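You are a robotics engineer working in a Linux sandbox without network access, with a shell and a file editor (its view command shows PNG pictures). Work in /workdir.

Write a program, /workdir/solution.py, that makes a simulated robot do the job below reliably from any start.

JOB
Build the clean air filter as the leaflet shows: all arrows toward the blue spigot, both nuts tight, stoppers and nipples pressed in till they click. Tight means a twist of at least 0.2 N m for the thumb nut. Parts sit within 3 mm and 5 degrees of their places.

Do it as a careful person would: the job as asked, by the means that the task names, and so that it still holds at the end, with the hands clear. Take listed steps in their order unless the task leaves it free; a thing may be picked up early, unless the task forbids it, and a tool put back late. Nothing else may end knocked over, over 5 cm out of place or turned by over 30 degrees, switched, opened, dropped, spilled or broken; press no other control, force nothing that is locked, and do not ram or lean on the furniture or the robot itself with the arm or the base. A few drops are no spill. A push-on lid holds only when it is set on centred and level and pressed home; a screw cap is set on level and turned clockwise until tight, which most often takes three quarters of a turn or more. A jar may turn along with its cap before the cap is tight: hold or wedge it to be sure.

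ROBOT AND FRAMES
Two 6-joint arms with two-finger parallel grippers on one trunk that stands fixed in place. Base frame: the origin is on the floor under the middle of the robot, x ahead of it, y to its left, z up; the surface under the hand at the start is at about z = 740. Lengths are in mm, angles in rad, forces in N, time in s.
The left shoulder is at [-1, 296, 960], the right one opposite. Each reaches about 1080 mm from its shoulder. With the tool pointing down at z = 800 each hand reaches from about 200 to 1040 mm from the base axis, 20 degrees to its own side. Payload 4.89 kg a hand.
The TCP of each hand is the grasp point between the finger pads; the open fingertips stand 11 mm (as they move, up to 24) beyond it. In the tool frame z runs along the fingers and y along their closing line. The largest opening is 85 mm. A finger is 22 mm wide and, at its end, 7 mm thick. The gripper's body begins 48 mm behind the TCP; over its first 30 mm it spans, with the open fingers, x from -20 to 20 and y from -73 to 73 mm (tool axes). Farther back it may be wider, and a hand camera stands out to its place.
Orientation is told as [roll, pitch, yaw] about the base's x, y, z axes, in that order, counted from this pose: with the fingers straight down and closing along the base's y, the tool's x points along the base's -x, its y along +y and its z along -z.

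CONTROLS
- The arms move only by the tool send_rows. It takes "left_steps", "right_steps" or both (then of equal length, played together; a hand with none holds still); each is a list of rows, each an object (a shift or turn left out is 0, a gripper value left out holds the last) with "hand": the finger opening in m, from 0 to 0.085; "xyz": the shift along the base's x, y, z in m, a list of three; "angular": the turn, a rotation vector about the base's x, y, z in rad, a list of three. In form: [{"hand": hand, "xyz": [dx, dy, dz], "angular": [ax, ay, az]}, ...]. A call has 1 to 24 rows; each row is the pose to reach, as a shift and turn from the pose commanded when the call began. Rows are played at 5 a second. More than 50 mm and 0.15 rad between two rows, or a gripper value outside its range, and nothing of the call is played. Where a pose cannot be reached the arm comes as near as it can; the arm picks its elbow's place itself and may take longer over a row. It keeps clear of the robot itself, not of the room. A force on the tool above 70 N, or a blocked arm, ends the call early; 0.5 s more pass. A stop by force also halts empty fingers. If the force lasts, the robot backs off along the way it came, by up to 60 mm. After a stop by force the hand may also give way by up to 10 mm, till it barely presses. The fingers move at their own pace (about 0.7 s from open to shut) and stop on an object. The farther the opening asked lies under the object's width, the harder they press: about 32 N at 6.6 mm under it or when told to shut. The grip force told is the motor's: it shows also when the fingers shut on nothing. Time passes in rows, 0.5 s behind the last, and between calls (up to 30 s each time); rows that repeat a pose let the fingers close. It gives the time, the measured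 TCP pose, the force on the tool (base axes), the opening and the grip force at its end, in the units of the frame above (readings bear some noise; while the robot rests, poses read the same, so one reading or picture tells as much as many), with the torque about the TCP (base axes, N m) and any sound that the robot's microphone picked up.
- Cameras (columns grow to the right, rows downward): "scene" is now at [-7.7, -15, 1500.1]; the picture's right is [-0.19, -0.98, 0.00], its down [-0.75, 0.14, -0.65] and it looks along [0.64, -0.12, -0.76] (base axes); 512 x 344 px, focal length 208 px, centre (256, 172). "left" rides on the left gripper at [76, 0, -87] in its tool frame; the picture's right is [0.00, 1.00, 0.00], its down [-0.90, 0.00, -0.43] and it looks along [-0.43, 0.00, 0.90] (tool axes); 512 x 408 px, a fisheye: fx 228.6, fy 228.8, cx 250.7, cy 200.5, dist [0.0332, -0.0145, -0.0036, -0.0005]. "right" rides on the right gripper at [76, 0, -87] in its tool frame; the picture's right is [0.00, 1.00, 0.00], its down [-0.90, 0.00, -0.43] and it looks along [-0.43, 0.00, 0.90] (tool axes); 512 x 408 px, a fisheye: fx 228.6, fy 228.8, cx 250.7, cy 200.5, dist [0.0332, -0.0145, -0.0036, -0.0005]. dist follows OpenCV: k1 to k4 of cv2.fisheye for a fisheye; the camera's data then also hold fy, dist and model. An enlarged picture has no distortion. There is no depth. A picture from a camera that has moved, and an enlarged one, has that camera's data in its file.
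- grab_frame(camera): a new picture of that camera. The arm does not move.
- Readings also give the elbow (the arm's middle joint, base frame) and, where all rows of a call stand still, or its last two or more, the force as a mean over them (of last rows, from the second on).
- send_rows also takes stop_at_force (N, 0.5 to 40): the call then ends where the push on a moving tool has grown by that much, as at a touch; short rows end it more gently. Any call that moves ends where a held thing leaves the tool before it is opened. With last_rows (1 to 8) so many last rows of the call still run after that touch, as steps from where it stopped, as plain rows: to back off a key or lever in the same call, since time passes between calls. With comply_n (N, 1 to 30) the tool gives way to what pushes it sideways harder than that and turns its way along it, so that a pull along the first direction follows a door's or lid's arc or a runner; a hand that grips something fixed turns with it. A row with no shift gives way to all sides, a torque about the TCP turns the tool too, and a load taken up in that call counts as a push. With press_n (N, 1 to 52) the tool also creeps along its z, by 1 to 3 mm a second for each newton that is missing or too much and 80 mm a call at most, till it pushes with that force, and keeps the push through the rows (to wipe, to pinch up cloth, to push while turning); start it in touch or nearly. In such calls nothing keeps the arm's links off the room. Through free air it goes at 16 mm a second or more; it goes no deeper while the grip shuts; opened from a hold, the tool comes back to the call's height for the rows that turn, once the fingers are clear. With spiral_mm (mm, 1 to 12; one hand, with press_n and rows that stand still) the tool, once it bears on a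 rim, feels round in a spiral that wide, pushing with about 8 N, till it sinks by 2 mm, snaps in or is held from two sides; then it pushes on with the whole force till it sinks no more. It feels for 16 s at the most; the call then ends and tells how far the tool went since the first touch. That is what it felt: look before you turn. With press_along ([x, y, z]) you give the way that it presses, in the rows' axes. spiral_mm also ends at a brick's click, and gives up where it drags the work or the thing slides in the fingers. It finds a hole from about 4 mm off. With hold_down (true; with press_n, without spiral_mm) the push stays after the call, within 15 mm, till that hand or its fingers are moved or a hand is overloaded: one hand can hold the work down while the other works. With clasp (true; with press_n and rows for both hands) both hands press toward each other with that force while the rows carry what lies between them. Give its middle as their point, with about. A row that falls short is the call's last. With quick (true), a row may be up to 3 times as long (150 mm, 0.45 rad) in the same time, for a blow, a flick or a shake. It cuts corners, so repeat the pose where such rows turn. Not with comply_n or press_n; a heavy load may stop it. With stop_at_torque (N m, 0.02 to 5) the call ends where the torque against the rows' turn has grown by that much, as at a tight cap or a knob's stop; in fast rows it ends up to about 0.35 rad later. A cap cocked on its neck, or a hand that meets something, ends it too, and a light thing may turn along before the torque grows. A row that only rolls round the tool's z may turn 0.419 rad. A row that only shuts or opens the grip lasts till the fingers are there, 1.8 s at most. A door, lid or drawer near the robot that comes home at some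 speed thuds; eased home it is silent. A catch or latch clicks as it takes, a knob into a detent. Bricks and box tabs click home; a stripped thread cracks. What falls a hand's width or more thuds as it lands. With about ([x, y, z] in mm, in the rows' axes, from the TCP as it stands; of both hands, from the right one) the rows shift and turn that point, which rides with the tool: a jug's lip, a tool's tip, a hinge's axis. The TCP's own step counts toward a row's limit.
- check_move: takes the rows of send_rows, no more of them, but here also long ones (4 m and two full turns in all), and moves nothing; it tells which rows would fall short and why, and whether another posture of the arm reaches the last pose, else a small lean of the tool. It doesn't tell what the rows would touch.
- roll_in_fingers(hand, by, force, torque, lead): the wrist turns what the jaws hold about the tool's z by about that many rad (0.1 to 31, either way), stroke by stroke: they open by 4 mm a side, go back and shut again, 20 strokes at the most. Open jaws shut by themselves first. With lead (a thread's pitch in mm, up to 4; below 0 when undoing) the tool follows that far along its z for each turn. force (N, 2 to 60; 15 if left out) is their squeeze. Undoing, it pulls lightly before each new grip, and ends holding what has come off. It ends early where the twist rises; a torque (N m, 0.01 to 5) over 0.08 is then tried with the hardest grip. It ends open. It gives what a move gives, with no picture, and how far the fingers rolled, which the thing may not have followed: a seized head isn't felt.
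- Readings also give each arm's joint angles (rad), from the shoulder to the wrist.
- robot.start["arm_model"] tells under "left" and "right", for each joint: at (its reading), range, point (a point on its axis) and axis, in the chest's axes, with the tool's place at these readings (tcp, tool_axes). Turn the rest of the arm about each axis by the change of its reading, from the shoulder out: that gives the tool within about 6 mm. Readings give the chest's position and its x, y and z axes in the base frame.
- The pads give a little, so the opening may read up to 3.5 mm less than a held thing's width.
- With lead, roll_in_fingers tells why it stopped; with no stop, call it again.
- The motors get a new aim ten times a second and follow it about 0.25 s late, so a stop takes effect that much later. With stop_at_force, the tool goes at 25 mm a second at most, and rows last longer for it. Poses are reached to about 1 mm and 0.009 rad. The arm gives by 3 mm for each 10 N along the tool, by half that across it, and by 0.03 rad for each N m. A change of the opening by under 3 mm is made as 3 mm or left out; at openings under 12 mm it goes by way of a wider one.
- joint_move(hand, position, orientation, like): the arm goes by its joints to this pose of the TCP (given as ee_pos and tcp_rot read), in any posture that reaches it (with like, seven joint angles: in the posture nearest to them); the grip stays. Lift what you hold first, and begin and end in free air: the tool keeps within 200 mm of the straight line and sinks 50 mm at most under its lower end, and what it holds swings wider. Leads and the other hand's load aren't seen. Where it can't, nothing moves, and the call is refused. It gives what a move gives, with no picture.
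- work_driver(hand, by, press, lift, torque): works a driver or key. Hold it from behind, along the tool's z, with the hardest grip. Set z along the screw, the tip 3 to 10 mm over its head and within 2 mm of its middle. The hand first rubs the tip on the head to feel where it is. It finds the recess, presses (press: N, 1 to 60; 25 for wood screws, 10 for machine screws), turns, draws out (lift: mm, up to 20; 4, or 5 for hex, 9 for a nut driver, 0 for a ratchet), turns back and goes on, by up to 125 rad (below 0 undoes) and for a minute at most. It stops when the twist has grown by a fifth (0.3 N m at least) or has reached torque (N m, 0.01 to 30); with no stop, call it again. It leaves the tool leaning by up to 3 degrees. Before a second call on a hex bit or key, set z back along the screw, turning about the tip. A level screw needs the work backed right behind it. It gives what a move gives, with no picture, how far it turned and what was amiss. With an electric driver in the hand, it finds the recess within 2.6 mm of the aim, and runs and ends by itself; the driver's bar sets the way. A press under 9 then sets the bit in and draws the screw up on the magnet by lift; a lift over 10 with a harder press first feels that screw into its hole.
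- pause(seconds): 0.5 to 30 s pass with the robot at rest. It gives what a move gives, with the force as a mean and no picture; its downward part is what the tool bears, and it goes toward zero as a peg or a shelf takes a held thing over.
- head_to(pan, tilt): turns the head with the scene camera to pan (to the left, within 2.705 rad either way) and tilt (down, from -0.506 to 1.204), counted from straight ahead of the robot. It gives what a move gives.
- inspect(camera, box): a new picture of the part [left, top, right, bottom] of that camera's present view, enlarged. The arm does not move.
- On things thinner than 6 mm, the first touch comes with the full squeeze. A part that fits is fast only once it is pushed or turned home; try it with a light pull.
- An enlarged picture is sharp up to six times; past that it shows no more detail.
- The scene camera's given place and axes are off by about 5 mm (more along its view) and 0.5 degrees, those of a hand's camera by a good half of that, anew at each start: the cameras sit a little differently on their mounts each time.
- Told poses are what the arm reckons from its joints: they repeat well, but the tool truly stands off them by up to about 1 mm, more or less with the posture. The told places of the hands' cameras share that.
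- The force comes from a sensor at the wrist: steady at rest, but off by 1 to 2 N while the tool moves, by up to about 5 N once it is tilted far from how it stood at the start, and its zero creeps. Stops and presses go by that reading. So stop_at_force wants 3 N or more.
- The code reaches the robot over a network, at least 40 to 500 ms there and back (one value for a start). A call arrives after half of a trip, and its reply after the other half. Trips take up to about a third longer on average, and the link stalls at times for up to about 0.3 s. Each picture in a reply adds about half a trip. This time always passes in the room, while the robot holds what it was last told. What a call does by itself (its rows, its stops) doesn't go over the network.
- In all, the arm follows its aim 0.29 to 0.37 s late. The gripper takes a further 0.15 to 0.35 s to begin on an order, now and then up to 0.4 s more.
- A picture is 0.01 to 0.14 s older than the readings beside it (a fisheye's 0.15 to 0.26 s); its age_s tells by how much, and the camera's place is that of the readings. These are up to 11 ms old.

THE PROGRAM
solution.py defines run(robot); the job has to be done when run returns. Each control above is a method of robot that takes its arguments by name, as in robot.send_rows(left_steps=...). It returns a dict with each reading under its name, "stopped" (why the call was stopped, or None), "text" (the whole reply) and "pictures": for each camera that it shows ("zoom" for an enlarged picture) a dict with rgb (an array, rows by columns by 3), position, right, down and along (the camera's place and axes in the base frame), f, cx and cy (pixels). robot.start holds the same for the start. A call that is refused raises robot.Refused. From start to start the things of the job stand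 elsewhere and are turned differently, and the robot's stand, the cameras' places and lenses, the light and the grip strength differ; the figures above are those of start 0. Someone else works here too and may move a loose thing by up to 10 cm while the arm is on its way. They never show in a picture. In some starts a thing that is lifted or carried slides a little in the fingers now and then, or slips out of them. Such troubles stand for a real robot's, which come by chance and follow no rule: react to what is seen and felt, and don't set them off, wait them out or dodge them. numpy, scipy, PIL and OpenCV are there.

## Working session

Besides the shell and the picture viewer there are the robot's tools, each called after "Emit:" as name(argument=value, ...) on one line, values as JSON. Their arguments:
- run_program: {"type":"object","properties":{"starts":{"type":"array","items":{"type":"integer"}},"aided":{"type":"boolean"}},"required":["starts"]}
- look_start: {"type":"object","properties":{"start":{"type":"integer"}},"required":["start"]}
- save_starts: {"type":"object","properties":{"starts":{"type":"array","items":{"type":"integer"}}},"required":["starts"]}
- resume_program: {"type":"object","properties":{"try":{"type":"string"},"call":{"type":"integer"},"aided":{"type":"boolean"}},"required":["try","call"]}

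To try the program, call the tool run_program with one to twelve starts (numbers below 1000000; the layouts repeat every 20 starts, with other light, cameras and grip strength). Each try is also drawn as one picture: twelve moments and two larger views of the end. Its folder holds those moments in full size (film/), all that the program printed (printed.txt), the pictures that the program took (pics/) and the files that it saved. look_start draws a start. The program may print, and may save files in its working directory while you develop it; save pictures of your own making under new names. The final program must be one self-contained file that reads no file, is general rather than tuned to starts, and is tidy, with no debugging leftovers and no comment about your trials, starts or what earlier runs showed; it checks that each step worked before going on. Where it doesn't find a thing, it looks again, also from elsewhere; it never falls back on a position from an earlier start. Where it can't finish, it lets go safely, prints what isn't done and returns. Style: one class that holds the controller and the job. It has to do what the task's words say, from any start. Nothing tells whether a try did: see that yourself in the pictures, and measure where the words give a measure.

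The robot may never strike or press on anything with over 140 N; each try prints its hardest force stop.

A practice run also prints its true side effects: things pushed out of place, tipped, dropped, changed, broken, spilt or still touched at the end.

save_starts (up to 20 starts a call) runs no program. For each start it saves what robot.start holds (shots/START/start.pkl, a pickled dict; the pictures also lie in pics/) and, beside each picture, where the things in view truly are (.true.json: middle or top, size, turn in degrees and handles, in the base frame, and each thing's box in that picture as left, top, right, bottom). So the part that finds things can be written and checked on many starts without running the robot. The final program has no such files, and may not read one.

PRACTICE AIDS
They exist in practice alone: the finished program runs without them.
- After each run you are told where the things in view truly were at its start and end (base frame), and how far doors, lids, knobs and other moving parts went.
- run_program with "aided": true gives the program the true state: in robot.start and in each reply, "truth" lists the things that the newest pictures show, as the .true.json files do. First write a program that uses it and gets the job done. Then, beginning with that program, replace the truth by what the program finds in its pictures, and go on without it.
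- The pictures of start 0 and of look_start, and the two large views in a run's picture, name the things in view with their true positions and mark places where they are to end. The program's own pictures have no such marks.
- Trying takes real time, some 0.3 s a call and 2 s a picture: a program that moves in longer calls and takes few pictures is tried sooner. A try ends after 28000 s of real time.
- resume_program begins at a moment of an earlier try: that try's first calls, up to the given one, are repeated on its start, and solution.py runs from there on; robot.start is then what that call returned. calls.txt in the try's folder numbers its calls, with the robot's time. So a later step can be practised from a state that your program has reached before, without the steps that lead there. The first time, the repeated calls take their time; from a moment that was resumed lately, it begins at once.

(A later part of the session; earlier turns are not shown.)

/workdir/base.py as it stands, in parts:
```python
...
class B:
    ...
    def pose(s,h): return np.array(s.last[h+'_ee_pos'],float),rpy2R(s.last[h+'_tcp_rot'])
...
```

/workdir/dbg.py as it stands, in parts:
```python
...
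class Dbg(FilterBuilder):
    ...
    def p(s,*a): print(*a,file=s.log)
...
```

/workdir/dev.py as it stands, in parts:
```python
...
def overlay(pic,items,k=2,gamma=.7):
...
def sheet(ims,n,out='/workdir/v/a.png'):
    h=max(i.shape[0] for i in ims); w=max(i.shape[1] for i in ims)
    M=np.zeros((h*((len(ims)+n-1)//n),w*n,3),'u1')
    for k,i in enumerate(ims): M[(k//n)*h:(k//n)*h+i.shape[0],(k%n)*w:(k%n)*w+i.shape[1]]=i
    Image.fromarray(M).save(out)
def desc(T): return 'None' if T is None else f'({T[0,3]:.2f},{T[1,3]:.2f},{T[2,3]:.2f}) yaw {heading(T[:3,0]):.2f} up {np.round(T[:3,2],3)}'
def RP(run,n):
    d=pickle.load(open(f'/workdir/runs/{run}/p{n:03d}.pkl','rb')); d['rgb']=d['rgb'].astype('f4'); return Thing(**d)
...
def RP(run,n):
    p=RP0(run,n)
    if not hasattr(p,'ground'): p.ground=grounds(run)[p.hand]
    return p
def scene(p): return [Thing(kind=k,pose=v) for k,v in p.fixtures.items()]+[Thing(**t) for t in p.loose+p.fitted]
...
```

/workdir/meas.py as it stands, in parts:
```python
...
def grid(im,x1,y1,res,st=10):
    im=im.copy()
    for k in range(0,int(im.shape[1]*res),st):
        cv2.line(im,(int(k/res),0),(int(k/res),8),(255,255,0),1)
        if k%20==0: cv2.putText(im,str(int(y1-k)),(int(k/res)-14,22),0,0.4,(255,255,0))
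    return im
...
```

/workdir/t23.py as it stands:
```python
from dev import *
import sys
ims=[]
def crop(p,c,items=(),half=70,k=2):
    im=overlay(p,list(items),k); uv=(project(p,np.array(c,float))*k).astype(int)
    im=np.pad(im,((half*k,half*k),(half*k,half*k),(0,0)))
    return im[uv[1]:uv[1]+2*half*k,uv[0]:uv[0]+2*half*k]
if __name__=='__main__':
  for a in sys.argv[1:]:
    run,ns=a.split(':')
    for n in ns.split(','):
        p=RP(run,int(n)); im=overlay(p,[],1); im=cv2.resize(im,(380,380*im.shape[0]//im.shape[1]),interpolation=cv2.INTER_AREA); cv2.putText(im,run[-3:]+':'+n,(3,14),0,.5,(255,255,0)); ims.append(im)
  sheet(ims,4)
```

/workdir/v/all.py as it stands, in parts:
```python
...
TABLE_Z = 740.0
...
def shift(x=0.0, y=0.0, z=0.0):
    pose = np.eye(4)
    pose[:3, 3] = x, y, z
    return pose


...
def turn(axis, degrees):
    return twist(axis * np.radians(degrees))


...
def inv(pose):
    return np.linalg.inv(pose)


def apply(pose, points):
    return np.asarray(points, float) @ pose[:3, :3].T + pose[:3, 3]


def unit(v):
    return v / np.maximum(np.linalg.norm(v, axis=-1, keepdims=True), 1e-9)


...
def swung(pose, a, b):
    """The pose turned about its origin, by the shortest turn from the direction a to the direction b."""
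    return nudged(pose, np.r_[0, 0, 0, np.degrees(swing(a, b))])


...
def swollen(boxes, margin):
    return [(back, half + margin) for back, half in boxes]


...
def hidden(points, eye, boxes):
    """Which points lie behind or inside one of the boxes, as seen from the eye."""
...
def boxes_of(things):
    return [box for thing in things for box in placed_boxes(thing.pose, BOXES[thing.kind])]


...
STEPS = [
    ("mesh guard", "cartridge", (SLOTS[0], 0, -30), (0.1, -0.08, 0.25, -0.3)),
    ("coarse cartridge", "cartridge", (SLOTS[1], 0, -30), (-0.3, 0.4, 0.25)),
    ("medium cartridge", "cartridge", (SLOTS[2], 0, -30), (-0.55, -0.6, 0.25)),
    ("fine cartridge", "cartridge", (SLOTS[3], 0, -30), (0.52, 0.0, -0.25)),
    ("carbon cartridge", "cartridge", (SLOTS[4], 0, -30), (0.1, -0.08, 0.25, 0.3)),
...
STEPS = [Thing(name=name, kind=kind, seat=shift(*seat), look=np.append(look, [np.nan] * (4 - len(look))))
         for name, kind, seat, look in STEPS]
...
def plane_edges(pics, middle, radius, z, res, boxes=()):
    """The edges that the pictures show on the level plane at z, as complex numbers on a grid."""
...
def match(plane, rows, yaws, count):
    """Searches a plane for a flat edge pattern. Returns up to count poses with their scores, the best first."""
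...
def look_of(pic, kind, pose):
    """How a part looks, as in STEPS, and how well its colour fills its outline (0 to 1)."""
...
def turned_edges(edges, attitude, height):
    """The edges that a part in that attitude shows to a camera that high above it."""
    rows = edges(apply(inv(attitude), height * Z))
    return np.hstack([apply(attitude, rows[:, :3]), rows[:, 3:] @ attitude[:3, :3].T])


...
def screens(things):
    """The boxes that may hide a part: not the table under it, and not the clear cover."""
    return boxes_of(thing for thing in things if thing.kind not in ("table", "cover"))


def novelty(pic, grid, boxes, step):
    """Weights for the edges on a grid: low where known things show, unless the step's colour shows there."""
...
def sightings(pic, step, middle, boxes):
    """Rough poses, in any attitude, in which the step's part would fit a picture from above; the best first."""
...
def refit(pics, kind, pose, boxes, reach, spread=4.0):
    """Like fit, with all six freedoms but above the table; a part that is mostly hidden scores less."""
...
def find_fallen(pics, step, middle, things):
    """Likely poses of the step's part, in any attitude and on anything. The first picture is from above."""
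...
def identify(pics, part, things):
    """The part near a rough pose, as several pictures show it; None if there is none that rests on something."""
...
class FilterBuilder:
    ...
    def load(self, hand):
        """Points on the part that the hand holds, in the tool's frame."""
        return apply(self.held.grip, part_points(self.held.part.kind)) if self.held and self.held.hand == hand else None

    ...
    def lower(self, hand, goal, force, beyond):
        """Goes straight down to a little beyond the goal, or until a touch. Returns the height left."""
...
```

```bash
cd /workdir; grep leant runs/020_*/log.txt | cut -c1-200 | head; for r in 907 909 917; do echo == $r; grep -v "^   #" runs/020_start$r/log.txt | sed -n '/INJECT/,$p' | grep -v "LOOKFALLEN\| seat \| grip \| grasp \| insert \| seated \|^SURVEY t" | cut -c1-185 | tail -n 42 | head -42; done
```

```text
== 907
INJECT cartridge row 1/18 tool (570.1,275.2,906.9) yaw 127.8 up [-0.  0. -1.]
TROUBLE [29] #79 t181.3 coarse cartridge: the held thing left the tool (injected); tool (570.1,275.2,906.9) yaw 127.8 up [-0.  0. -1.] w 0.0
SURVEY BEGIN [31] lost_at [570.4 275.3 936.6] ['coarse cartridge']
  [36] #95 t222 examine cartridge 0.84 d [ 1.56 -0.02  0.82] r [-0.    0.    1.15] (545.4,327.1,770.8) yaw -152.3 up [-0. -0.  1.]
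PLAN coarse cartridge at [545.36 327.11 770.82] up [-0. -0.  1.] left w16.0 o30.0 tilt 0>0 cam low cost 2.0 direct 0.1s #95
  [37] #98 t236 confirm cartridge fill 1.00 [-0.31  0.41  0.25 -0.06] 0.77 d [0.09 0.03 0.  ] r [-0.   -0.   -0.96] 
PLAN medium cartridge at [ 836.34 -320.08  770.  ] up [0. 0. 1.] right w16.0 o30.0 tilt 0>0 cam low cost 3.9 direct 0.1s #112
  [41] #115 t274 confirm cartridge fill 1.00 [-0.56 -0.72  0.25 -0.  ] 0.85 d [ 0.12 -0.85  0.  ] r [0.   0.   0.02] 
PLAN fine cartridge at [586.99 243.19 770.  ] up [0. 0. 1.] right w16.0 o30.0 tilt 0>0 cam low cost 1.8 direct 0.1s #132
  [45] #134 t311 confirm cartridge fill 1.00 [ 0.54 -0.03 -0.25 -0.  ] 0.81 d [-1.39 -0.75  0.  ] r [0.  0.  0.6] 
PLAN carbon cartridge at [ 784.8  -199.86  770.  ] up [0. 0. 1.] right w16.0 o30.0 tilt 0>0 cam low cost 2.4 direct 0.1s #148
  [49] #151 t346 confirm cartridge fill 1.00 [ 0.18 -0.12  0.25  0.34] 0.73 d [0.48 0.24 0.  ] r [ 0.    0.   -0.26] 
INJECT cartridge row 9/28 tool (746.0,-153.5,906.3) yaw -87.9 up [ 0. -0. -1.]
TROUBLE [50] #158 t359.9 carbon cartridge: the held thing left the tool (injected); tool (746.0,-153.5,906.3) yaw -87.9 up [ 0. -0. -1.] w 0.0
SURVEY BEGIN [52] lost_at [ 745.6 -153.7  936.7] ['carbon cartridge']
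  [57] #175 t401 fallen cartridge 0.79 d [ 802.02 -184.82  748.15] r [122.77  -9.3  122.77] (802.0,-184.8,748.2) yaw -10.4 up [ 0.99 -0.15 -0.  ]
  [61] #186 t464 examine cartridge 0.79 d [ 0.83 -0.6   0.24] r [177.94 -27.13  -0.  ] (802.9,-185.4,748.4) yaw -165.1 up [ 0.99 -0.15  0.  ]
  [61] #186 t464 fallen cartridge 0.79 d [ 802.02 -184.82  748.15] r [ 6.8  89.81 -6.8 ] (802.0,-184.8,748.2) yaw -178.3 up [ 0.99 -0.15 -0.  ]
  [65] #197 t508 examine cartridge 0.79 d [-0.1  -0.05  0.01] r [-0.   -0.    0.27] (802.8,-185.5,748.4) yaw -159.2 up [ 0.99 -0.15  0.  ]
PLAN carbon cartridge at [ 802.76 -185.47  748.41] up [ 0.99 -0.15  0.  ] right w55.0 o69.0 tilt 0>0 cam low cost 3.2 relay [ 539.67 -396.43  748.  ] 0.4s #197
  [66] #199 t524 confirm cartridge fill 1.00 [0.04 0.02  nan  nan] 0.52 d [-0.84  0.21  0.  ] r [ 0.   -0.   -0.28] 
  [70] #217 t562 examine cartridge 0.81 d [ 0.13  0.25 -0.69] r [-0.    0.   -0.09] (539.8,-396.2,747.3) yaw 49.5 up [ 1. -0.  0.]
PLAN carbon cartridge at [ 539.8  -396.17  747.31] up [ 1. -0.  0.] right w55.0 o69.0 tilt 40>50 cam low cost 12.1 relay [ 539.67 -396.43  770.  ] 0.3s #217
  [71] #219 t575 confirm cartridge fill 1.00 [ 0.12 -0.05   nan   nan] 0.76 d [-0.69 -0.3   0.  ] r [-0.    0.    0.04] 
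  [75] #239 t618 examine cartridge 0.80 d [-0.54 -0.11 -1.14] r [-0.    0.   -0.37] (539.1,-396.5,768.9) yaw -45.4 up [ 0. -0.  1.]
PLAN carbon cartridge at [ 539.13 -396.54  768.86] up [ 0. -0.  1.] right w16.0 o30.0 tilt 0>0 cam low cost 1.9 direct 0.1s #239
  [76] #241 t632 confirm cartridge fill 1.00 [ 0.19 -0.12  0.25  0.32] 0.85 d [0.25 0.56 0.  ] r [-0.   -0.   -0.03] 
TROUBLE [77] #247 t645.4 carbon cartridge: stopped in row 16 (right hand): the held thing left the tool; the commanded pose is now the measured one; tool (699.5,-97.9,906.9) yaw -179.8 
SURVEY BEGIN [79] lost_at [699.4 -97.8 936.9] ['carbon cartridge']
  [132] #378 t1154 fallen cartridge 0.69 d [428.89 -98.71 784.55] r [  -4.06 -154.51  -19.48] (428.9,-98.7,784.6) yaw -179.9 up [-0.4   0.25 -0.88]
  [136] #388 t1210 examine cartridge 0.00 d [0. 0. 0.] r [0. 0. 0.] (428.9,-98.7,784.6) yaw -179.9 up [-0.4   0.25 -0.88]
  [140] #397 t1241 fallen cartridge 0.72 d [409.66 -21.39 779.77] r [  10.9  -149.27   52.43] (409.7,-21.4,779.8) yaw -179.7 up [-0.3  -0.63 -0.72]
  [144] #406 t1293 examine cartridge 0.00 d [0. 0. 0.] r [0. 0. 0.] (409.7,-21.4,779.8) yaw -179.7 up [-0.3  -0.63 -0.72]
  [144] #406 t1293 fallen cartridge 0.61 d [410.    37.14 780.21] r [-120.76   13.69   24.22] (410.0,37.1,780.2) yaw -0.3 up [-0.2   0.84 -0.5 ]
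  [148] #415 t1325 examine cartridge 0.00 d [0. 0. 0.] r [0. 0. 0.] (410.0,37.1,780.2) yaw -0.3 up [-0.2   0.84 -0.5 ]
END t 2146.6 fitted 4 cpu 936.05477352
== 909
INJECT nut row 3/18 tool (727.6,-475.6,840.1) yaw 173.9 up [-0.01  0.   -1.  ]
TROUBLE [66] #242 t627.7 thumb nut: the held thing left the tool (injected); tool (727.6,-475.6,840.1) yaw 173.9 up [-0.01  0.   -1.  ] w 0.0
SURVEY BEGIN [68] lost_at [ 727.4 -475.5  870.2] ['thumb nut']
  [100] #321 t844 examine cartridge 0.00 d [0. 0. 0.] r [0. 0. 0.] (840.2,-301.2,770.0) yaw 174.6 up [0. 0. 1.]
END t 1556.0 fitted 10 cpu 319.511359846
== 917
  [105] #248 t781 examine cartridge 0.00 d [0. 0. 0.] r [0. 0. 0.] (408.7,75.2,769.2) yaw -0.3 up [ 0.  0. -1.]
PLAN coarse cartridge at [408.73  75.16 769.19] up [ 0.  0. -1.] left w16.0 o30.0 tilt 40>50 cam low cost 9.3 relay [803.28 228.9  767.5 ] 0.3s #248
  [106] #251 t798 confirm cartridge fill 1.00 [-0.01  0.04   nan   nan] 0.45 d [ 1.54 -0.08  0.  ] r [0.   0.   0.29] 
TROUBLE [107] #252 t797.9 coarse cartridge: it is no longer where it was; tool (408.3,65.2,843.2) yaw 89.7 up [ 0.    0.64 -0.77] w 50.4
SURVEY BEGIN [109] lost_at [408.73  75.16 769.19] ['coarse cartridge']
  [114] #266 t824 fallen nipple 0.70 d [534.01  86.95 747.99] r [-80.28  61.45  80.28] (534.0,87.0,748.0) yaw 88.2 up [-0.26  0.96 -0.  ]
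  [118] #275 t876 examine nipple 0.81 d [-0.42  0.51  0.12] r [ 0.   -0.   -0.35] (533.6,87.5,748.1) yaw 88.3 up [-0.26  0.97 -0.  ]
  [147] #338 t1059 examine cartridge 0.85 d [ 0.26  0.31 -0.12] r [ 0.   -0.   -0.29] (791.7,22.5,747.8) yaw 148.8 up [0.95 0.3  0.  ]
  [151] #347 t1088 examine cartridge 0.84 d [ 0.17 -0.22  0.04] r [   0.      0.   -179.89] (791.9,22.3,747.8) yaw -0.1 up [-0.95 -0.3   0.  ]
PLAN coarse cartridge at [791.86  22.3  747.83] up [-0.95 -0.3   0.  ] left w55.0 o69.0 tilt 0>0 cam low cost 3.2 relay [803.28 228.9  748.  ] 0.7s #347
  [152] #349 t1100 confirm cartridge fill 1.00 [ 0.11 -0.09   nan   nan] 0.53 d [-0.41  0.05  0.  ] r [  -0.      0.   -179.34] 
TROUBLE [153] #350 t1100.3 coarse cartridge: another part was taken for it; tool (791.7,22.6,834.4) yaw -162.4 up [ 0.    0.01 -1.  ] w 69.3
SURVEY BEGIN [155] lost_at None ['coarse cartridge']
  [182] #412 t1263 examine cartridge 0.87 d [ 0.78 -1.71 -2.37] r [-0.  -0.  -0.2] (487.8,-567.2,767.6) yaw -160.5 up [0. 0. 1.]
  [190] #430 t1339 fallen cartridge 0.63 d [409.7    4.58 779.72] r [-139.12   10.48   28.59] (409.7,4.6,779.7) yaw -0.4 up [-0.31  0.62 -0.72]
  [194] #439 t1388 examine cartridge 0.66 d [  0.     2.13 -10.29] r [-37.94 -22.22   7.84] (409.7,6.7,769.4) yaw -0.4 up [-0. -0. -1.]
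  [198] #448 t1416 examine cartridge 0.64 d [-0.06  0.87  0.42] r [-0.   -0.    0.25] (409.6,7.6,769.8) yaw -0.1 up [-0. -0. -1.]
PLAN coarse cartridge at [409.64   7.58 769.85] up [-0. -0. -1.] left w16.0 o30.0 tilt 40>50 cam low cost 9.3 relay [803.28 228.9  767.5 ] 0.4s #448
  [199] #451 t1433 confirm cartridge fill 1.00 [0.02 0.05  nan  nan] 0.52 d [1.   0.41 0.  ] r [-0.   -0.    0.01] 
TROUBLE [200] #458 t1443.1 coarse cartridge: the fingers did not close on it; tool (410.6,-2.2,801.4) yaw 90.0 up [ 0.    0.64 -0.77] w 30.0
SURVEY BEGIN [201] lost_at [410.65   7.98 769.85] ['coarse cartridge']
  [233] #529 t1642 examine cartridge 0.80 d [ 0.15  0.04 -0.02] r [-0.   -0.   -0.09] (488.0,-567.1,767.6) yaw -160.6 up [0. 0. 1.]
  [237] #539 t1678 examine cartridge 0.00 d [0. 0. 0.] r [0. 0. 0.] (799.0,4.7,770.0) yaw 107.1 up [0. 0. 1.]
  [257] #587 t1918 fallen cartridge 0.68 d [409.45 180.39 778.62] r [  -7.9  -152.95  -36.4 ] (409.4,180.4,778.6) yaw 179.7 up [-0.35  0.45 -0.82]
  [261] #596 t1966 examine cartridge 0.65 d [ 0.41 -2.49 -8.97] r [ -34.08   39.86 -166.83] (409.9,177.9,769.7) yaw -0.5 up [ 0.  0. -1.]
  [265] #605 t1996 examine cartridge 0.00 d [0. 0. 0.] r [0. 0. 0.] (409.9,177.9,769.7) yaw -0.5 up [ 0.  0. -1.]
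PLAN coarse cartridge at [409.86 177.9  769.66] up [ 0.  0. -1.] left w16.0 o30.0 tilt 40>50 cam low cost 9.4 relay [803.28 228.9  767.5 ] 0.3s #605
  [266] #608 t2017 confirm cartridge fill 1.00 [-0.    0.02   nan   nan] 0.50 d [ 0.92 -0.03  0.  ] r [-0.    0.    0.45] 
TROUBLE [267] #613 t2024.5 coarse cartridge: the fingers did not close on it; tool (410.9,167.6,800.6) yaw 90.3 up [ 0.    0.64 -0.77] w 30.0
SURVEY BEGIN [269] lost_at [410.79 177.87 769.66] ['coarse cartridge']
  [274] #627 t2051 fallen cartridge 0.60 d [394.14  83.03 780.92] r [136.04   0.98  -2.03] (394.1,83.0,780.9) yaw 0.1 up [-0.02 -0.69 -0.72]
  [301] #685 t2242 examine cartridge 0.79 d [ 0.65 -0.28 -0.24] r [ 0.   -0.   -0.49] (487.9,-565.8,769.8) yaw -160.7 up [0. 0. 1.]
  [305] #695 t2276 examine cartridge 0.00 d [0. 0. 0.] r [0. 0. 0.] (799.2,4.4,770.0) yaw 106.7 up [0. 0. 1.]
  [309] #705 t2309 fallen cartridge 0.65 d [400.44  71.06 769.31] r [-177.29    0.86   22.2 ] (400.4,71.1,769.3) yaw -0.4 up [-0.25  0.02 -0.97]
  [313] #714 t2358 examine cartridge 0.00 d [0. 0. 0.] r [0. 0. 0.] (400.4,71.1,769.3) yaw -0.4 up [-0.25  0.02 -0.97]
  [317] #723 t2386 fallen cartridge 0.67 d [409.11 154.98 778.74] r [147.86   7.81 -30.3 ] (409.1,155.0,778.7) yaw -0.1 up [-0.34 -0.49 -0.8 ]
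  [321] #732 t2435 examine cartridge 0.65 d [ 0.85  0.68 -9.46] r [ 29.   -22.75  -6.21] (410.0,155.7,769.3) yaw -0.4 up [-0. -0. -1.]
  [325] #741 t2464 examine cartridge 0.00 d [0. 0. 0.] r [0. 0. 0.] (410.0,155.7,769.3) yaw -0.4 up [-0. -0. -1.]
PLAN coarse cartridge at [409.96 155.66 769.28] up [-0. -0. -1.] left w16.0 o30.0 tilt 40>50 cam low cost 9.4 relay [803.28 228.9  767.5 ] 0.3s #741
  [326] #744 t2482 confirm cartridge fill 1.00 [-0.    0.02   nan   nan] 0.50 d [0.87 0.85 0.  ] r [-0.    0.    0.32] 
TROUBLE [327] #749 t2490.3 coarse cartridge: the fingers did not close on it; tool (411.0,147.2,800.8) yaw 89.7 up [ 0.    0.65 -0.76] w 30.0
END t 2497.5 fitted 1 cpu 1142.441782481
```

```bash
cd /workdir && grep -v "^   #" runs/020_start917/log.txt | sed -n '/INJECT/,$p' | cut -c1-185 | head -22; grep "LOOKF" runs/020_start907/log.txt | sed -n 1,8p;  grep "LOOKF" runs/020_start909/log.txt | sed -n 1,3p; python t23.py 020_start907:81,82,83,84 020_start909:66,69,70,71 020_start917:148,152,199,194
```

```text
INJECT cartridge row 8/15 tool (715.8,-9.3,907.6) yaw -167.7 up [-0.01  0.   -1.  ]
TROUBLE [31] #83 t175.5 coarse cartridge: the held thing left the tool (injected); tool (715.8,-9.3,907.6) yaw -167.7 up [-0.01  0.   -1.  ] w 0.0
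  [32] #86 t180 seat housing 0.90 d [1.28 0.38 0.  ] r [ 0.   0.  -0.1] 
  [33] #87 t180 seated cartridge fill 0.00 unl 0.66 0.28 d [-0.31 -0.88  0.06] r [ 0.    0.   -0.06] 
SURVEY BEGIN [33] lost_at [715.3  -9.2 937.7] ['coarse cartridge']
LOOKFALLEN [35] [715.3  -9.2 740. ] ['coarse cartridge']
  [38] #98 t205 fallen cartridge 0.89 d [791.83  22.08 747.96] r [-117.82  -18.19 -117.82] (791.8,22.1,748.0) yaw 22.9 up [0.95 0.3  0.  ]
  [42] #107 t258 examine cartridge 0.84 d [-0.05  0.37 -0.01] r [ -0.     0.   179.85] (791.8,22.4,747.9) yaw -10.3 up [-0.95 -0.3  -0.  ]
  [42] #107 t258 fallen cartridge 0.65 d [717.58   8.58 775.49] r [-63.23 -77.96  77.96] (717.6,8.6,775.5) yaw 101.9 up [-0.98 -0.21  0.  ]
SURVEY t 257.7 [42] cover 485,-135 1.00; flow st 650,244 0.88; medium  810,-504 0.86; absolut 524,259 0.84; safety  561,-479 0.82; fine ca 697,159 0.81; carbon  487,-566 0.77; stopper 5
  [46] #116 t285 examine cartridge 0.84 d [ 0.26  0.02 -0.03] r [ -0.    -0.   179.97] (792.0,22.5,747.9) yaw -28.7 up [0.95 0.3  0.  ]
PLAN coarse cartridge at [792.04  22.46 747.91] up [0.95 0.3  0.  ] left w55.0 o69.0 tilt 0>0 cam low cost 3.2 relay [803.28 228.9  748.  ] 0.5s #116
  [47] #118 t298 confirm cartridge fill 1.00 [ 0.12 -0.1    nan   nan] 0.68 d [-0.6  -0.25  0.  ] r [-0.  -0.   0.3] 
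TROUBLE [48] #119 t298.0 coarse cartridge: another part was taken for it; tool (791.6,21.9,833.4) yaw -162.6 up [ 0. -0. -1.] w 69.3
  [49] #122 t302 seat housing 0.90 d [ 0.12 -0.04  0.  ] r [ 0.    0.   -0.02] 
  [50] #123 t302 seated cartridge fill 0.00 unl 0.63 0.31 d [-0.2  -0.93  0.08] r [ 0.    0.   -0.05] 
SURVEY BEGIN [50] lost_at None ['coarse cartridge']
  [77] #181 t473 examine cartridge 0.80 d [ 0.9  -1.49 -2.44] r [-0.   -0.   -0.28] (487.9,-567.2,767.6) yaw -160.5 up [-0. -0.  1.]
LOOKFALLEN [78] [ 471.33 -129.3   740.  ] ['coarse cartridge']
LOOKFALLEN [82] [521.98  -9.57 740.  ] ['coarse cartridge']
LOOKFALLEN [86] [ 520.67 -249.57  740.  ] ['coarse cartridge']
LOOKFALLEN [90] [ 636.32 -130.2   740.  ] ['coarse cartridge']
LOOKFALLEN [54] [ 745.6 -153.7  740. ] ['carbon cartridge']
LOOKFALLEN [81] [699.4 -97.8 740. ] ['carbon cartridge']
LOOKFALLEN [109] [634.59 -76.4  740.  ] ['carbon cartridge']
LOOKFALLEN [113] [ 749.62 -196.38  740.  ] ['carbon cartridge']
LOOKFALLEN [117] [839.59 -76.35 740.  ] ['carbon cartridge']
LOOKFALLEN [121] [749.56  43.62 740.  ] ['carbon cartridge']
LOOKFALLEN [125] [ 634.64 -286.4   740.  ] ['carbon cartridge']
LOOKFALLEN [129] [ 519.62 -196.43  740.  ] ['carbon cartridge']
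LOOKFALLEN [70] [ 727.4 -475.5  740. ] ['thumb nut']
LOOKFALLEN [101] [ 754.38 -534.04  740.  ] ['thumb nut']
LOOKFALLEN [104] [ 638.53 -384.69  740.  ] ['thumb nut']
```

View /workdir/v/a.png

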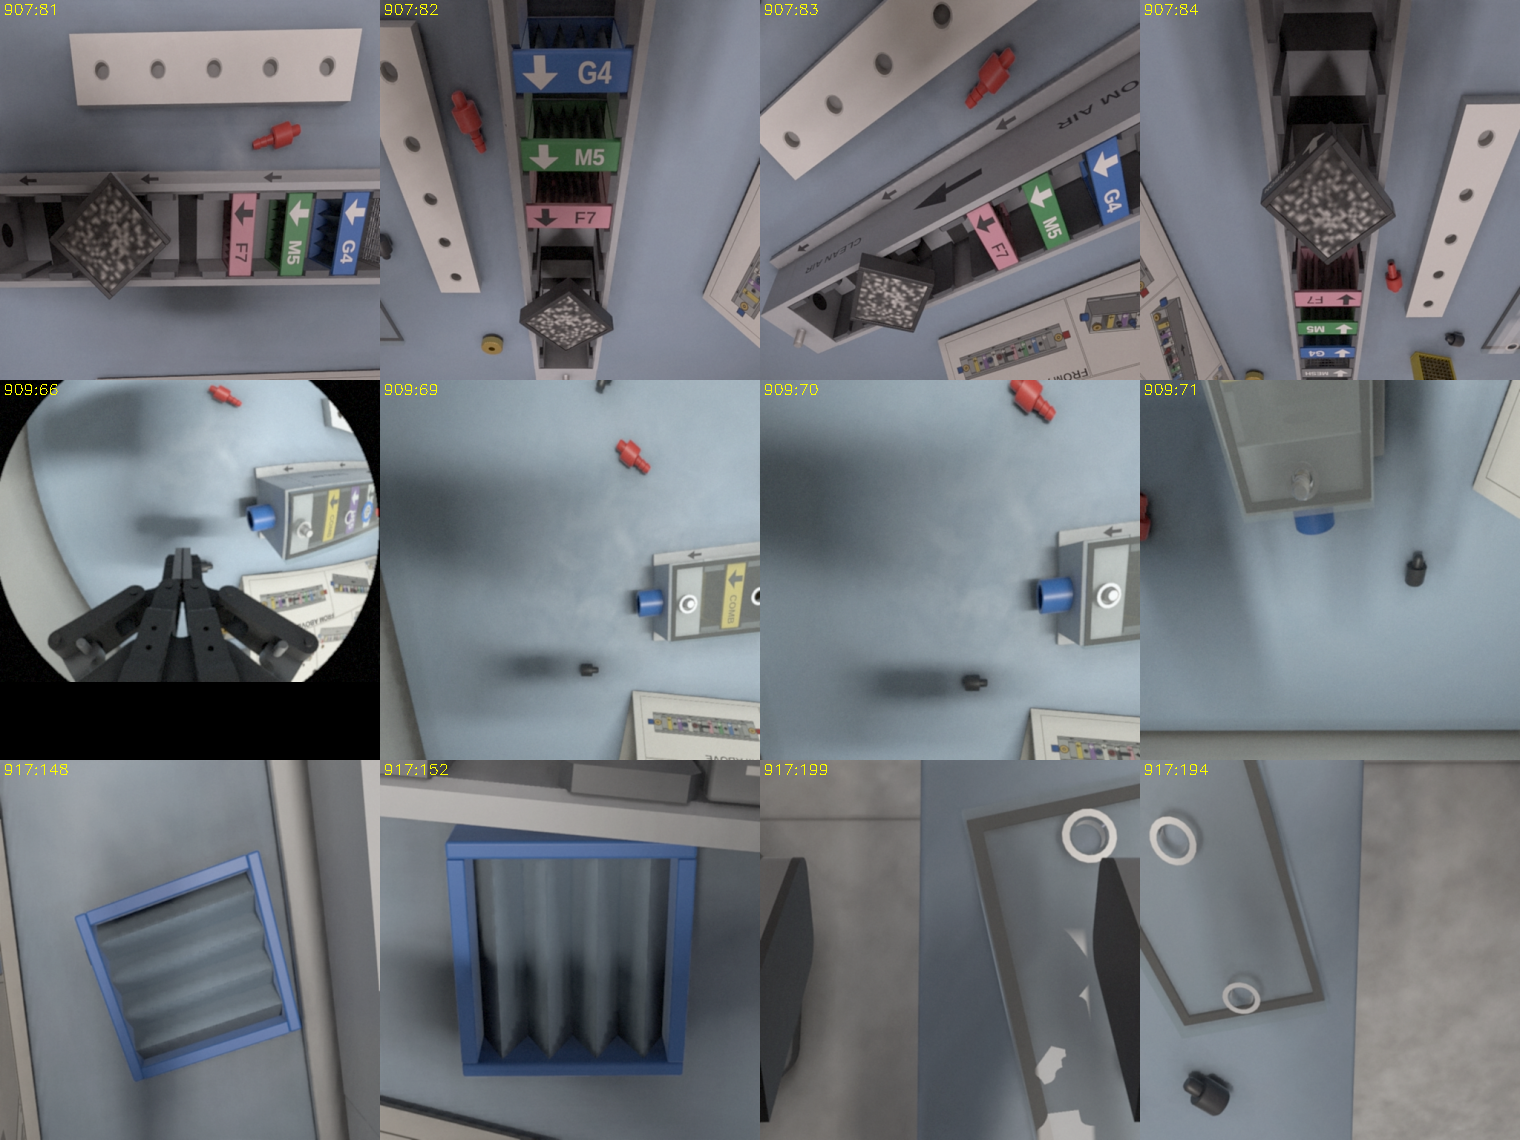

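```bash
cd /workdir && cat > t44.py <<'E'
from dev import *
run='020_start907'
pics=[RP(run,k) for k in range(81,85)]
print([t for t in pics[0].truth if 'carbon' in str(t).lower()][:1])
st=STEPS[4]; things=scene(pics[0]); boxes=boxes_of(things); opaque=screens(things)
tr=np.array([700,-151,817.]); p=pics[0]
S=sightings(p,st,p.point,boxes); eye=p.pose[:3,3]
for i,s in enumerate(S):
    a=np.degrees(np.arccos(unit(s[:3,3]-eye)@unit(tr-eye)))
    if a<2.5: print(i,round(a,1),desc(s))
best=max((refit(pics,'cartridge',shift(*tr)@turn(Z,a)@turn(Y,90),opaque,4.0) for a in range(0,180,10)),key=lambda f:f[1])
print(desc(best[0]),best[1],[round(refit([q],'cartridge',best[0],opaque,1.0,.7)[1],2) for q in pics])
r=identify(pics,Thing(kind='cartridge',pose=best[0]),things); print(r and (desc(r.pose),r.score,r.look))
print([look_of(q,'cartridge',best[0]) for q in pics])
sheet([cv2.resize(overlay(q,[(frame_edges,best[0])],1),(500,500)) for q in pics[:3]]+[cv2.resize(np.array(Image.open('runs/020_start909/film.png').convert('RGB')),(1000,1000))[500:,i*500:i*500+500] for i in range(2)],3)
E
python t44.py; ls runs/020_start909/film | tail -4
```

```text
[{'name': 'carbon cartridge', 'centre': [700.0, -151.0, 817.0], 'size': [16.0, 55.0, 60.0], 'yaw': -95.0, 'tilt': 90, 'foot_top_z': [809.0, 825.0]}]
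(698.80,-150.66,816.55) yaw -69.06 up [-0.66  0.75 -0.01] 0.6685053514590912 [0.74, 0.58, 0.76, 0.69]
('(698.80,-150.65,816.54) yaw 89.79 up [ 0.66 -0.75 -0.  ]', np.float64(0.7319368980813388), array([ 0.1 , -0.09,   nan,   nan]))
[(array([ 0.14, -0.1 ,   nan,   nan]), 1.0), (array([ 0.12, -0.07, -0.25,  0.04], dtype=float32), 1.0), (array([ 0.2 , -0.07, -0.13, -0.02], dtype=float32), 0.0), (array([ 0.14, -0.09,   nan,   nan]), 1.0)]
08_959s.png
09_1134s.png
10_1340s.png
11_1556s.png
```

View /workdir/v/a.png

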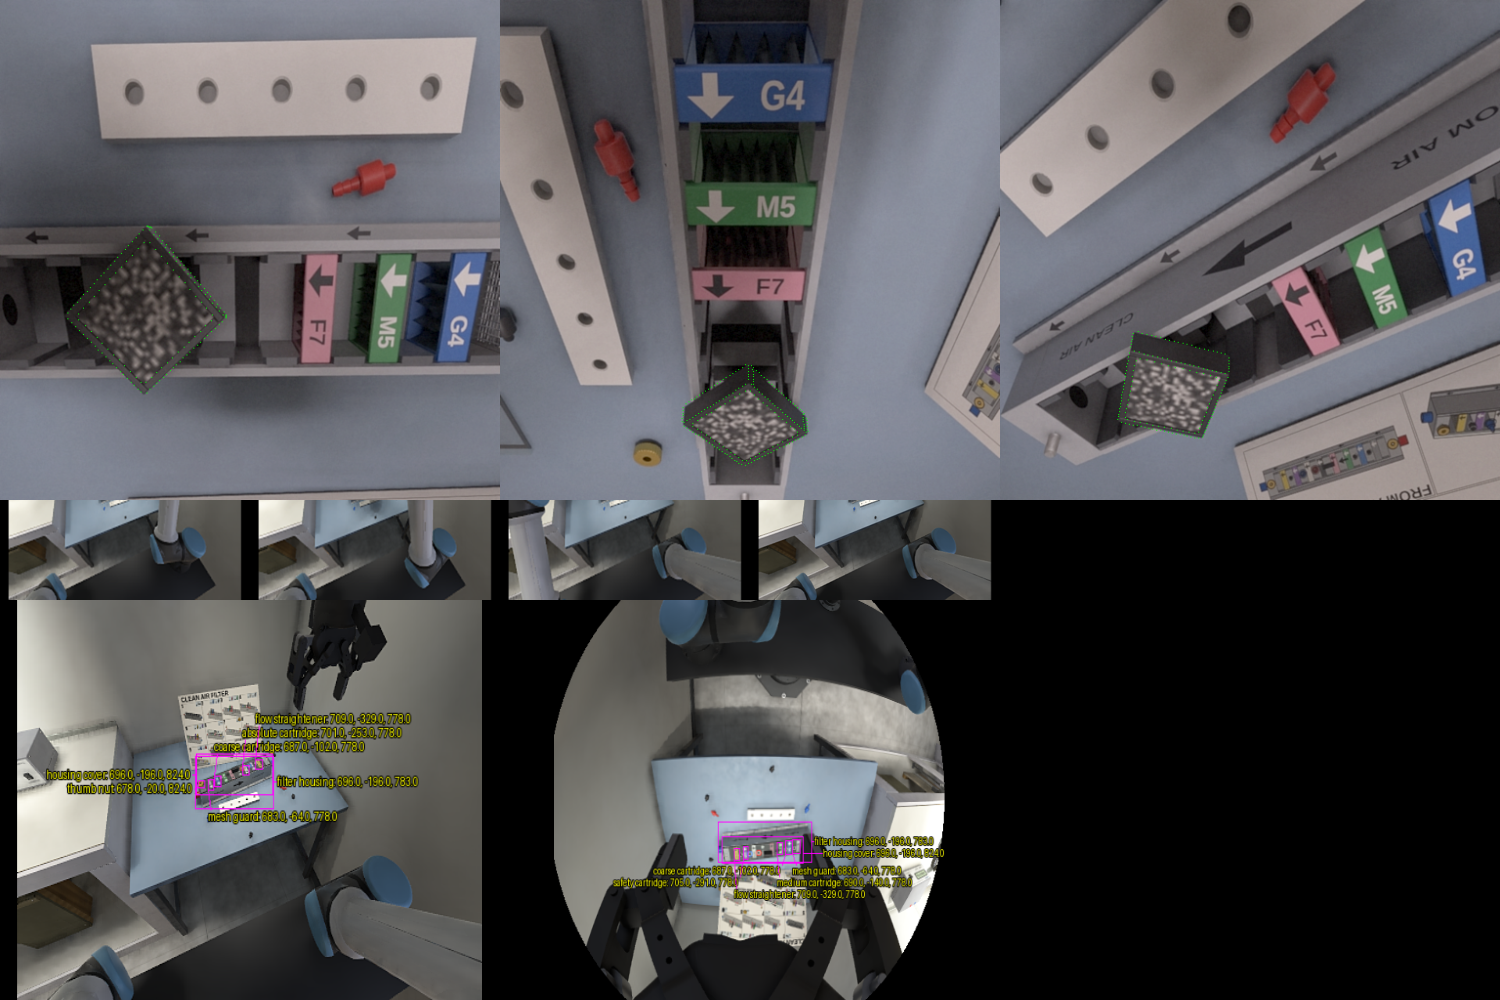

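```bash
cd /workdir && python - <<'E'
import glob,re,pickle,numpy as np
n=0;runs=0
for f in sorted(glob.glob('runs/0[12]*_*/log.txt')):
    L=open(f).read().split('\n')
    if int(f[5:8])<12: continue
    runs+=1
    for l in L:
        m=re.match(r'TROUBLE \[(\d+)\].*? t[\d.]+ (.*?): (stopped in row (\d+).*left the tool|it slipped).*tool \(([-\d.]+),([-\d.]+),([-\d.]+)\)',l)
        if m:
            d=pickle.load(open(f.replace('log.txt',f'p{int(m.group(1)):03d}.pkl'),'rb'))
            H=d['fixtures']['housing']; q=np.linalg.inv(H)@[float(m.group(5)),float(m.group(6)),float(m.group(7)),1]
            done='END' in ''.join(L[-3:]) and re.search(r'fitted (\d+)',''.join(L[-3:])).group(1)
            print(f[5:8],f[14:17],m.group(2)[:8],'row',m.group(4),np.round(q[:3]),'OVER' if abs(q[0])<200 and abs(q[1])<50 else '',done); n+=1
print(n,runs)
E
```

```text
014 301 safety c row 12 [151. -59. 100.]  16
014 307 stopper row 24 [ 160. -199.  123.]  16
014 309 coarse c row None [-153.  114.   27.]  16
014 310 thumb nu row 5 [ 265. -122.   -9.]  10
014 313 cover row 6 [  10. -121.   56.]  16
014 313 thumb nu row 5 [-116.   75.   72.]  16
014 319 fine car row 11 [-221.  -31.  119.]  14
015 400 blue nip row None [95.  1. 38.] OVER 16
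015 400 blue nip row 10 [ -20. -179.    7.]  16
015 401 thumb nu row 13 [-202.   50.   81.]  14
015 401 stopper row 17 [  17. -154.   20.]  14
015 401 red nipp row 12 [ -19. -135.   25.]  14
015 402 stopper row 10 [ -16. -153.   12.]  16
015 412 blue nip row None [-122.  -92.   -8.]  16
015 412 blue nip row None [-122.  -93.   -7.]  16
016 500 thumb nu row None [ 215. -109.   -9.]  10
016 502 medium c row 13 [ 161. -200.  102.]  16
016 507 safety c row 10 [325. -35.  88.]  16
016 508 coarse c row 6 [-282. -171.   92.]  16
016 508 thumb nu row 6 [-103. -165.   -2.]  16
017 612 coarse c row 7 [-306.  -16.   59.]  8
017 616 carbon c row 14 [ 39. -16.  98.] OVER 8
018 707 thumb nu row 7 [191. -56.  72.]  16
018 712 cover row None [  83. -197.   -3.]  16
018 712 stopper row 5 [ 98. -99.  15.]  16
018 714 thumb nu row 11 [218. -56.  73.]  16
019 805 thumb nu row 15 [118. -71.  74.]  16
019 806 mesh gua row 11 [-254. -190.   51.]  16
019 808 medium c row 11 [ 81. -37.  99.] OVER 16
019 808 red nipp row 15 [ 32. -78.  75.]  16
019 808 red nipp row 9 [-119.  -89.   31.]  16
019 812 red nipp row 10 [185.  71.  75.]  16
020 907 carbon c row 16 [19.  0. 99.] OVER 4
020 910 stopper row 16 [ 51. -82.  30.]  16
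020 919 carbon c row 24 [ 171. -198.  116.]  16
35 100
```

```bash
cd /workdir && cat > t46.py <<'E'
# recorded cartridge searches with a true part near the point: is it among the guesses / found?
from dev import *
import sys,ast
def cases():
  for f in sorted(glob.glob('runs/0[12]*_*/log.txt')):
    run=f.split('/')[1]; seen={}
    if int(run[:3])<int(sys.argv[3]): continue
    for l in open(f):
        m=re.match(r'LOOKFALLEN \[(\d+)\] \[(.*?)\] (\[.*\])',l)
        if not m: continue
        n=int(m.group(1)); pt=np.array([float(x) for x in m.group(2).split()])
        for name in ast.literal_eval(m.group(3)):
            st=[s for s in STEPS if s.name==name][0]
            if st.kind!='cartridge': continue
            try: d=pickle.load(open(f'runs/{run}/p{n:03d}.pkl','rb'))
            except Exception: continue
            tr=[t for t in d['truth'] or [] if t['name']==name]
            if not tr or np.linalg.norm(np.array(tr[0]['centre'][:2])-pt[:2])>105: continue
            c=np.array(tr[0]['centre']); key=(name,tuple(np.round(c/10)))
            seen[key]=seen.get(key,0)+1
            if seen[key]>2: continue
            yield run,n,pt,st,c,tr[0],apply(inv(d['fixtures']['housing']),c)
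def pics_of(run,n,pt):
    pics=[]
    for k in range(n,n+4):
        try: p=RP(run,k)
        except Exception: break
        if p.radius!=130 or np.linalg.norm(p.point[:2]-pt[:2])>1: break
        pics.append(p)
    return pics
if __name__=='__main__':
  for i,(run,n,pt,st,c,tr,h) in enumerate(cases()):
    if i%2!=int(sys.argv[1]): continue
    over=abs(h[0])<200 and abs(h[1])<45
    if sys.argv[2]=='over' and not over: continue
    pics=pics_of(run,n,pt)
    if len(pics)<2: continue
    if sys.argv[2]=='list': print(run,n,st.name,h,tr.get('tilt')); continue
    t=time.time(); r=find_fallen(pics,st,pt,scene(pics[0]))
    ok=[x for x in r if np.linalg.norm(x.pose[:3,3]-c)<6]
    print(run[:3],run[-3:],n,st.name[:6],np.round(h),tr.get('tilt'),'OK %.2f'%ok[0].score if ok else 'MISS','others',len(r)-len(ok),f'{time.time()-t:.0f}s',flush=True)
E
python t46.py 0 list 10 > v/l0.txt; python t46.py 1 list 10 > v/l1.txt; sort v/l0.txt v/l1.txt
```

```text
015_start408 43 fine cartridge [-44.16  -3.68   8.97] 90
015_start412 36 coarse cartridge [-126.94    0.66   29.9 ] 0
015_start418 74 safety cartridge [287.06  71.67 -60.08] 90
018_start704 107 mesh guard [-324.24  100.7   -60.13] 90
018_start704 53 mesh guard [-325.4   100.48  -60.13] 90
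018_start711 57 flow straightener [-141.86 -130.93  -52.1 ] 74
018_start713 28 mesh guard [279.7 -51.1 -60.1] 90
018_start713 59 mesh guard [279.7 -51.1 -60.1] 90
018_start714 58 mesh guard [ 53.15 -70.33 -28.11] 74
018_start717 49 absolute cartridge [-84.21 -65.48 -55.07] 91
019_start801 61 mesh guard [39.39  0.07 16.88] 49
019_start801 81 mesh guard [39.39  0.07 16.88] 49
019_start806 103 mesh guard [-239.56 -144.45  -60.02] 90
019_start806 126 mesh guard [-285.64 -196.76  -38.02] 0
019_start806 30 mesh guard [-284.92 -225.73  -60.02] 90
019_start806 57 mesh guard [-284.92 -225.73  -60.02] 90
019_start806 80 mesh guard [-128.04  -78.77  -51.02] 75
019_start808 48 medium cartridge [173.55 -61.   -38.08] 23
019_start810 130 medium cartridge [-20.43  69.09 -56.11] 81
019_start810 37 medium cartridge [-21.55  69.1  -56.11] 81
019_start815 80 coarse cartridge [ 184.02 -123.43  -41.07] 90
019_start818 65 medium cartridge [318.32 -54.69 -60.14] 90
020_start902 53 safety cartridge [251.09  17.79 -60.11] 90
020_start902 85 flow straightener [ -3.1   70.98 -56.11] 98
020_start903 44 carbon cartridge [ 95.37 -73.82 -27.05] 34
020_start903 77 carbon cartridge [ 95.37 -73.82 -27.05] 34
020_start905 46 mesh guard [ 99.54  78.84 -60.09] 90
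020_start907 109 carbon cartridge [71.87  0.75  8.87] 90
020_start907 54 carbon cartridge [106.9  103.87 -60.13] 90
020_start907 81 carbon cartridge [71.87  0.75  8.87] 90
020_start914 63 safety cartridge [185.8  -12.25  30.9 ] 0
020_start915 51 carbon cartridge [ 73.34  88.22 -60.14] 90
020_start917 35 coarse cartridge [-109.54   79.7   -60.05] 90
020_start919 83 flow straightener [106.22  -1.98   8.85] 90
```

```bash
cd /workdir && (python t46.py 0 all 10 > v/b0.txt 2>&1 &  sleep 2; python t46.py 1 all 10 > v/b1.txt 2>&1; wait); sort v/b0.txt v/b1.txt
```

```text
Still running in the background as job /tmp/bash_jobs.1000/1152a5d8863f (pid 10693).
```

```bash
cd /workdir && sort v/b0.txt v/b1.txt
```

```text
015 408 43 fine c [-44.  -4.   9.] 90 OK 0.91 others 0 51s
015 412 36 coarse [-127.    1.   30.] 0 OK 0.81 others 0 51s
015 418 74 safety [287.  72. -60.] 90 OK 0.87 others 0 26s
018 704 107 mesh g [-324.  101.  -60.] 90 OK 0.80 others 0 47s
018 704 53 mesh g [-325.  100.  -60.] 90 OK 0.79 others 0 40s
018 711 57 flow s [-142. -131.  -52.] 74 OK 0.96 others 0 41s
018 713 28 mesh g [280. -51. -60.] 90 OK 0.82 others 0 31s
018 713 59 mesh g [280. -51. -60.] 90 OK 0.80 others 0 49s
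018 714 58 mesh g [ 53. -70. -28.] 74 MISS others 0 47s
018 717 49 absolu [-84. -65. -55.] 91 OK 0.93 others 0 48s
019 801 61 mesh g [39.  0. 17.] 49 OK 0.73 others 0 44s
019 801 81 mesh g [39.  0. 17.] 49 OK 0.74 others 1 39s
019 806 103 mesh g [-240. -144.  -60.] 90 OK 0.74 others 0 57s
019 806 126 mesh g [-286. -197.  -38.] 0 OK 0.80 others 0 55s
019 806 30 mesh g [-285. -226.  -60.] 90 MISS others 0 51s
019 806 57 mesh g [-285. -226.  -60.] 90 OK 0.77 others 0 32s
019 806 80 mesh g [-128.  -79.  -51.] 75 OK 0.79 others 0 62s
019 808 48 medium [174. -61. -38.] 23 OK 0.85 others 0 55s
019 810 130 medium [-20.  69. -56.] 81 MISS others 0 29s
019 810 37 medium [-22.  69. -56.] 81 OK 0.89 others 0 59s
019 815 80 coarse [ 184. -123.  -41.] 90 OK 0.85 others 0 43s
019 818 65 medium [318. -55. -60.] 90 OK 0.93 others 0 39s
020 902 53 safety [251.  18. -60.] 90 OK 0.88 others 0 41s
020 902 85 flow s [ -3.  71. -56.] 98 OK 0.92 others 0 52s
020 903 44 carbon [ 95. -74. -27.] 34 MISS others 0 55s
020 903 77 carbon [ 95. -74. -27.] 34 OK 0.61 others 0 68s
020 905 46 mesh g [100.  79. -60.] 90 OK 0.68 others 0 54s
020 907 109 carbon [72.  1.  9.] 90 MISS others 0 60s
020 907 54 carbon [107. 104. -60.] 90 OK 0.79 others 0 60s
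020 907 81 carbon [72.  1.  9.] 90 MISS others 0 45s
020 914 63 safety [186. -12.  31.] 0 OK 0.85 others 1 52s
020 915 51 carbon [ 73.  88. -60.] 90 OK 0.79 others 0 54s
020 917 35 coarse [-110.   80.  -60.] 90 OK 0.89 others 1 68s
020 919 83 flow s [106.  -2.   9.] 90 OK 0.93 others 0 48s
```

```bash
cd /workdir && cat > t47.py <<'E'
# rank of a good sighting, for variants of the weights
import sys
from t46 import *
def sight(pic, step, middle, things, mode):
    boxes=boxes_of(things); H=[t for t in things if t.kind=='housing']
    sides = [turn(X, a) @ turn(Z, b) for a in range(0, 91, 15) for b in np.arange(0, 180, 15 / np.sin(np.radians(a + 1)))]
    found, eye = [], pic.pose[:3, 3]
    for height in (12,45,85):
        plane = plane_edges([pic], middle, 180, TABLE_Z + height, 2.0)
        w=novelty(pic, plane.grid, boxes, step); grid=plane.grid
        if mode:
            g=eye + (grid - eye) * (TABLE_Z + 1 - eye[2]) / (grid[..., 2:] - eye[2])
            ask=np.abs(np.sin(np.angle(plane.field)-2*np.arctan2(H[0].pose[1,0],H[0].pose[0,0])))*hidden(g,eye,swollen(boxes_of(H),2.5))
            w=np.maximum(w,np.minimum(1,0.4+mode*ask)*(ask>0))
        plane.field *= w
        for side in sides:
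            rows = turned_edges(frame_edges, side, 330)
            rows[:, :2] *= 330 / (330 - rows[:, 2:3])
            weight = np.sum(rows[:, 3:5] ** 2) ** -0.7 * len(rows)
            found += [(score * weight, swung(guess, Z, eye - guess[:3, 3]) @ side) for guess, score in match(plane, rows, range(0, 360, 12), 4)]
    return [pose for _, pose in sorted(found, key=lambda f: -f[0])]
for i,(run,n,pt,st,c,tr,h) in enumerate(cases()):
    if i%2!=int(sys.argv[1]): continue
    if st.name[:3] not in('mes','car','abs') or (abs(h[1])>110 and n!=30): continue
    pics=pics_of(run,n,pt); p=pics[0]; eye=p.pose[:3,3]; out=[]
    for mode in (0,0.6,1.2):
        S=sight(p,st,pt,scene(p),mode)
        out.append([i for i,s in enumerate(S) if np.degrees(np.arccos(min(1,unit(s[:3,3]-eye)@unit(c-eye))))<1.3 and abs(s[2,3]-c[2])<26][:3])
    print(run[:3],run[-3:],n,st.name[:6],np.round(h),out,flush=True)
E
(python t47.py 0 all 10 > v/c0.txt 2>&1 & python t47.py 1 all 10 > v/c1.txt 2>&1; wait); sort v/c0.txt v/c1.txt; python t23.py 018_start714:58,59,60,61 020_start903:44,45,46,47 019_start806:30,31,32,33
```

```text
018 704 107 mesh g [-324.  101.  -60.] [[0, 1, 2], [0, 1, 2], [0, 1, 2]]
018 704 53 mesh g [-325.  100.  -60.] [[0, 1, 2], [0, 1, 2], [0, 1, 2]]
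018 713 28 mesh g [280. -51. -60.] [[0, 1, 2], [0, 1, 2], [0, 1, 2]]
018 713 59 mesh g [280. -51. -60.] [[0, 1, 2], [0, 1, 2], [0, 1, 2]]
018 714 58 mesh g [ 53. -70. -28.] [[], [], []]
018 717 49 absolu [-84. -65. -55.] [[0, 1, 2], [0, 1, 2], [0, 1, 2]]
019 801 61 mesh g [39.  0. 17.] [[], [], []]
019 801 81 mesh g [39.  0. 17.] [[], [49, 195, 224], [93, 153, 159]]
019 806 30 mesh g [-285. -226.  -60.] [[0, 2, 4], [0, 2, 4], [0, 2, 4]]
019 806 80 mesh g [-128.  -79.  -51.] [[0, 1, 2], [0, 1, 2], [0, 1, 2]]
020 903 44 carbon [ 95. -74. -27.] [[], [], []]
020 903 77 carbon [ 95. -74. -27.] [[63, 70, 109], [5, 23, 25], [9, 26, 46]]
020 905 46 mesh g [100.  79. -60.] [[43, 55, 56], [56, 67, 69], [122, 123, 137]]
020 907 109 carbon [72.  1.  9.] [[], [], []]
020 907 54 carbon [107. 104. -60.] [[2, 6, 8], [2, 6, 8], [2, 6, 8]]
020 907 81 carbon [72.  1.  9.] [[], [], []]
020 915 51 carbon [ 73.  88. -60.] [[8, 9, 11], [8, 9, 11], [8, 9, 12]]
```

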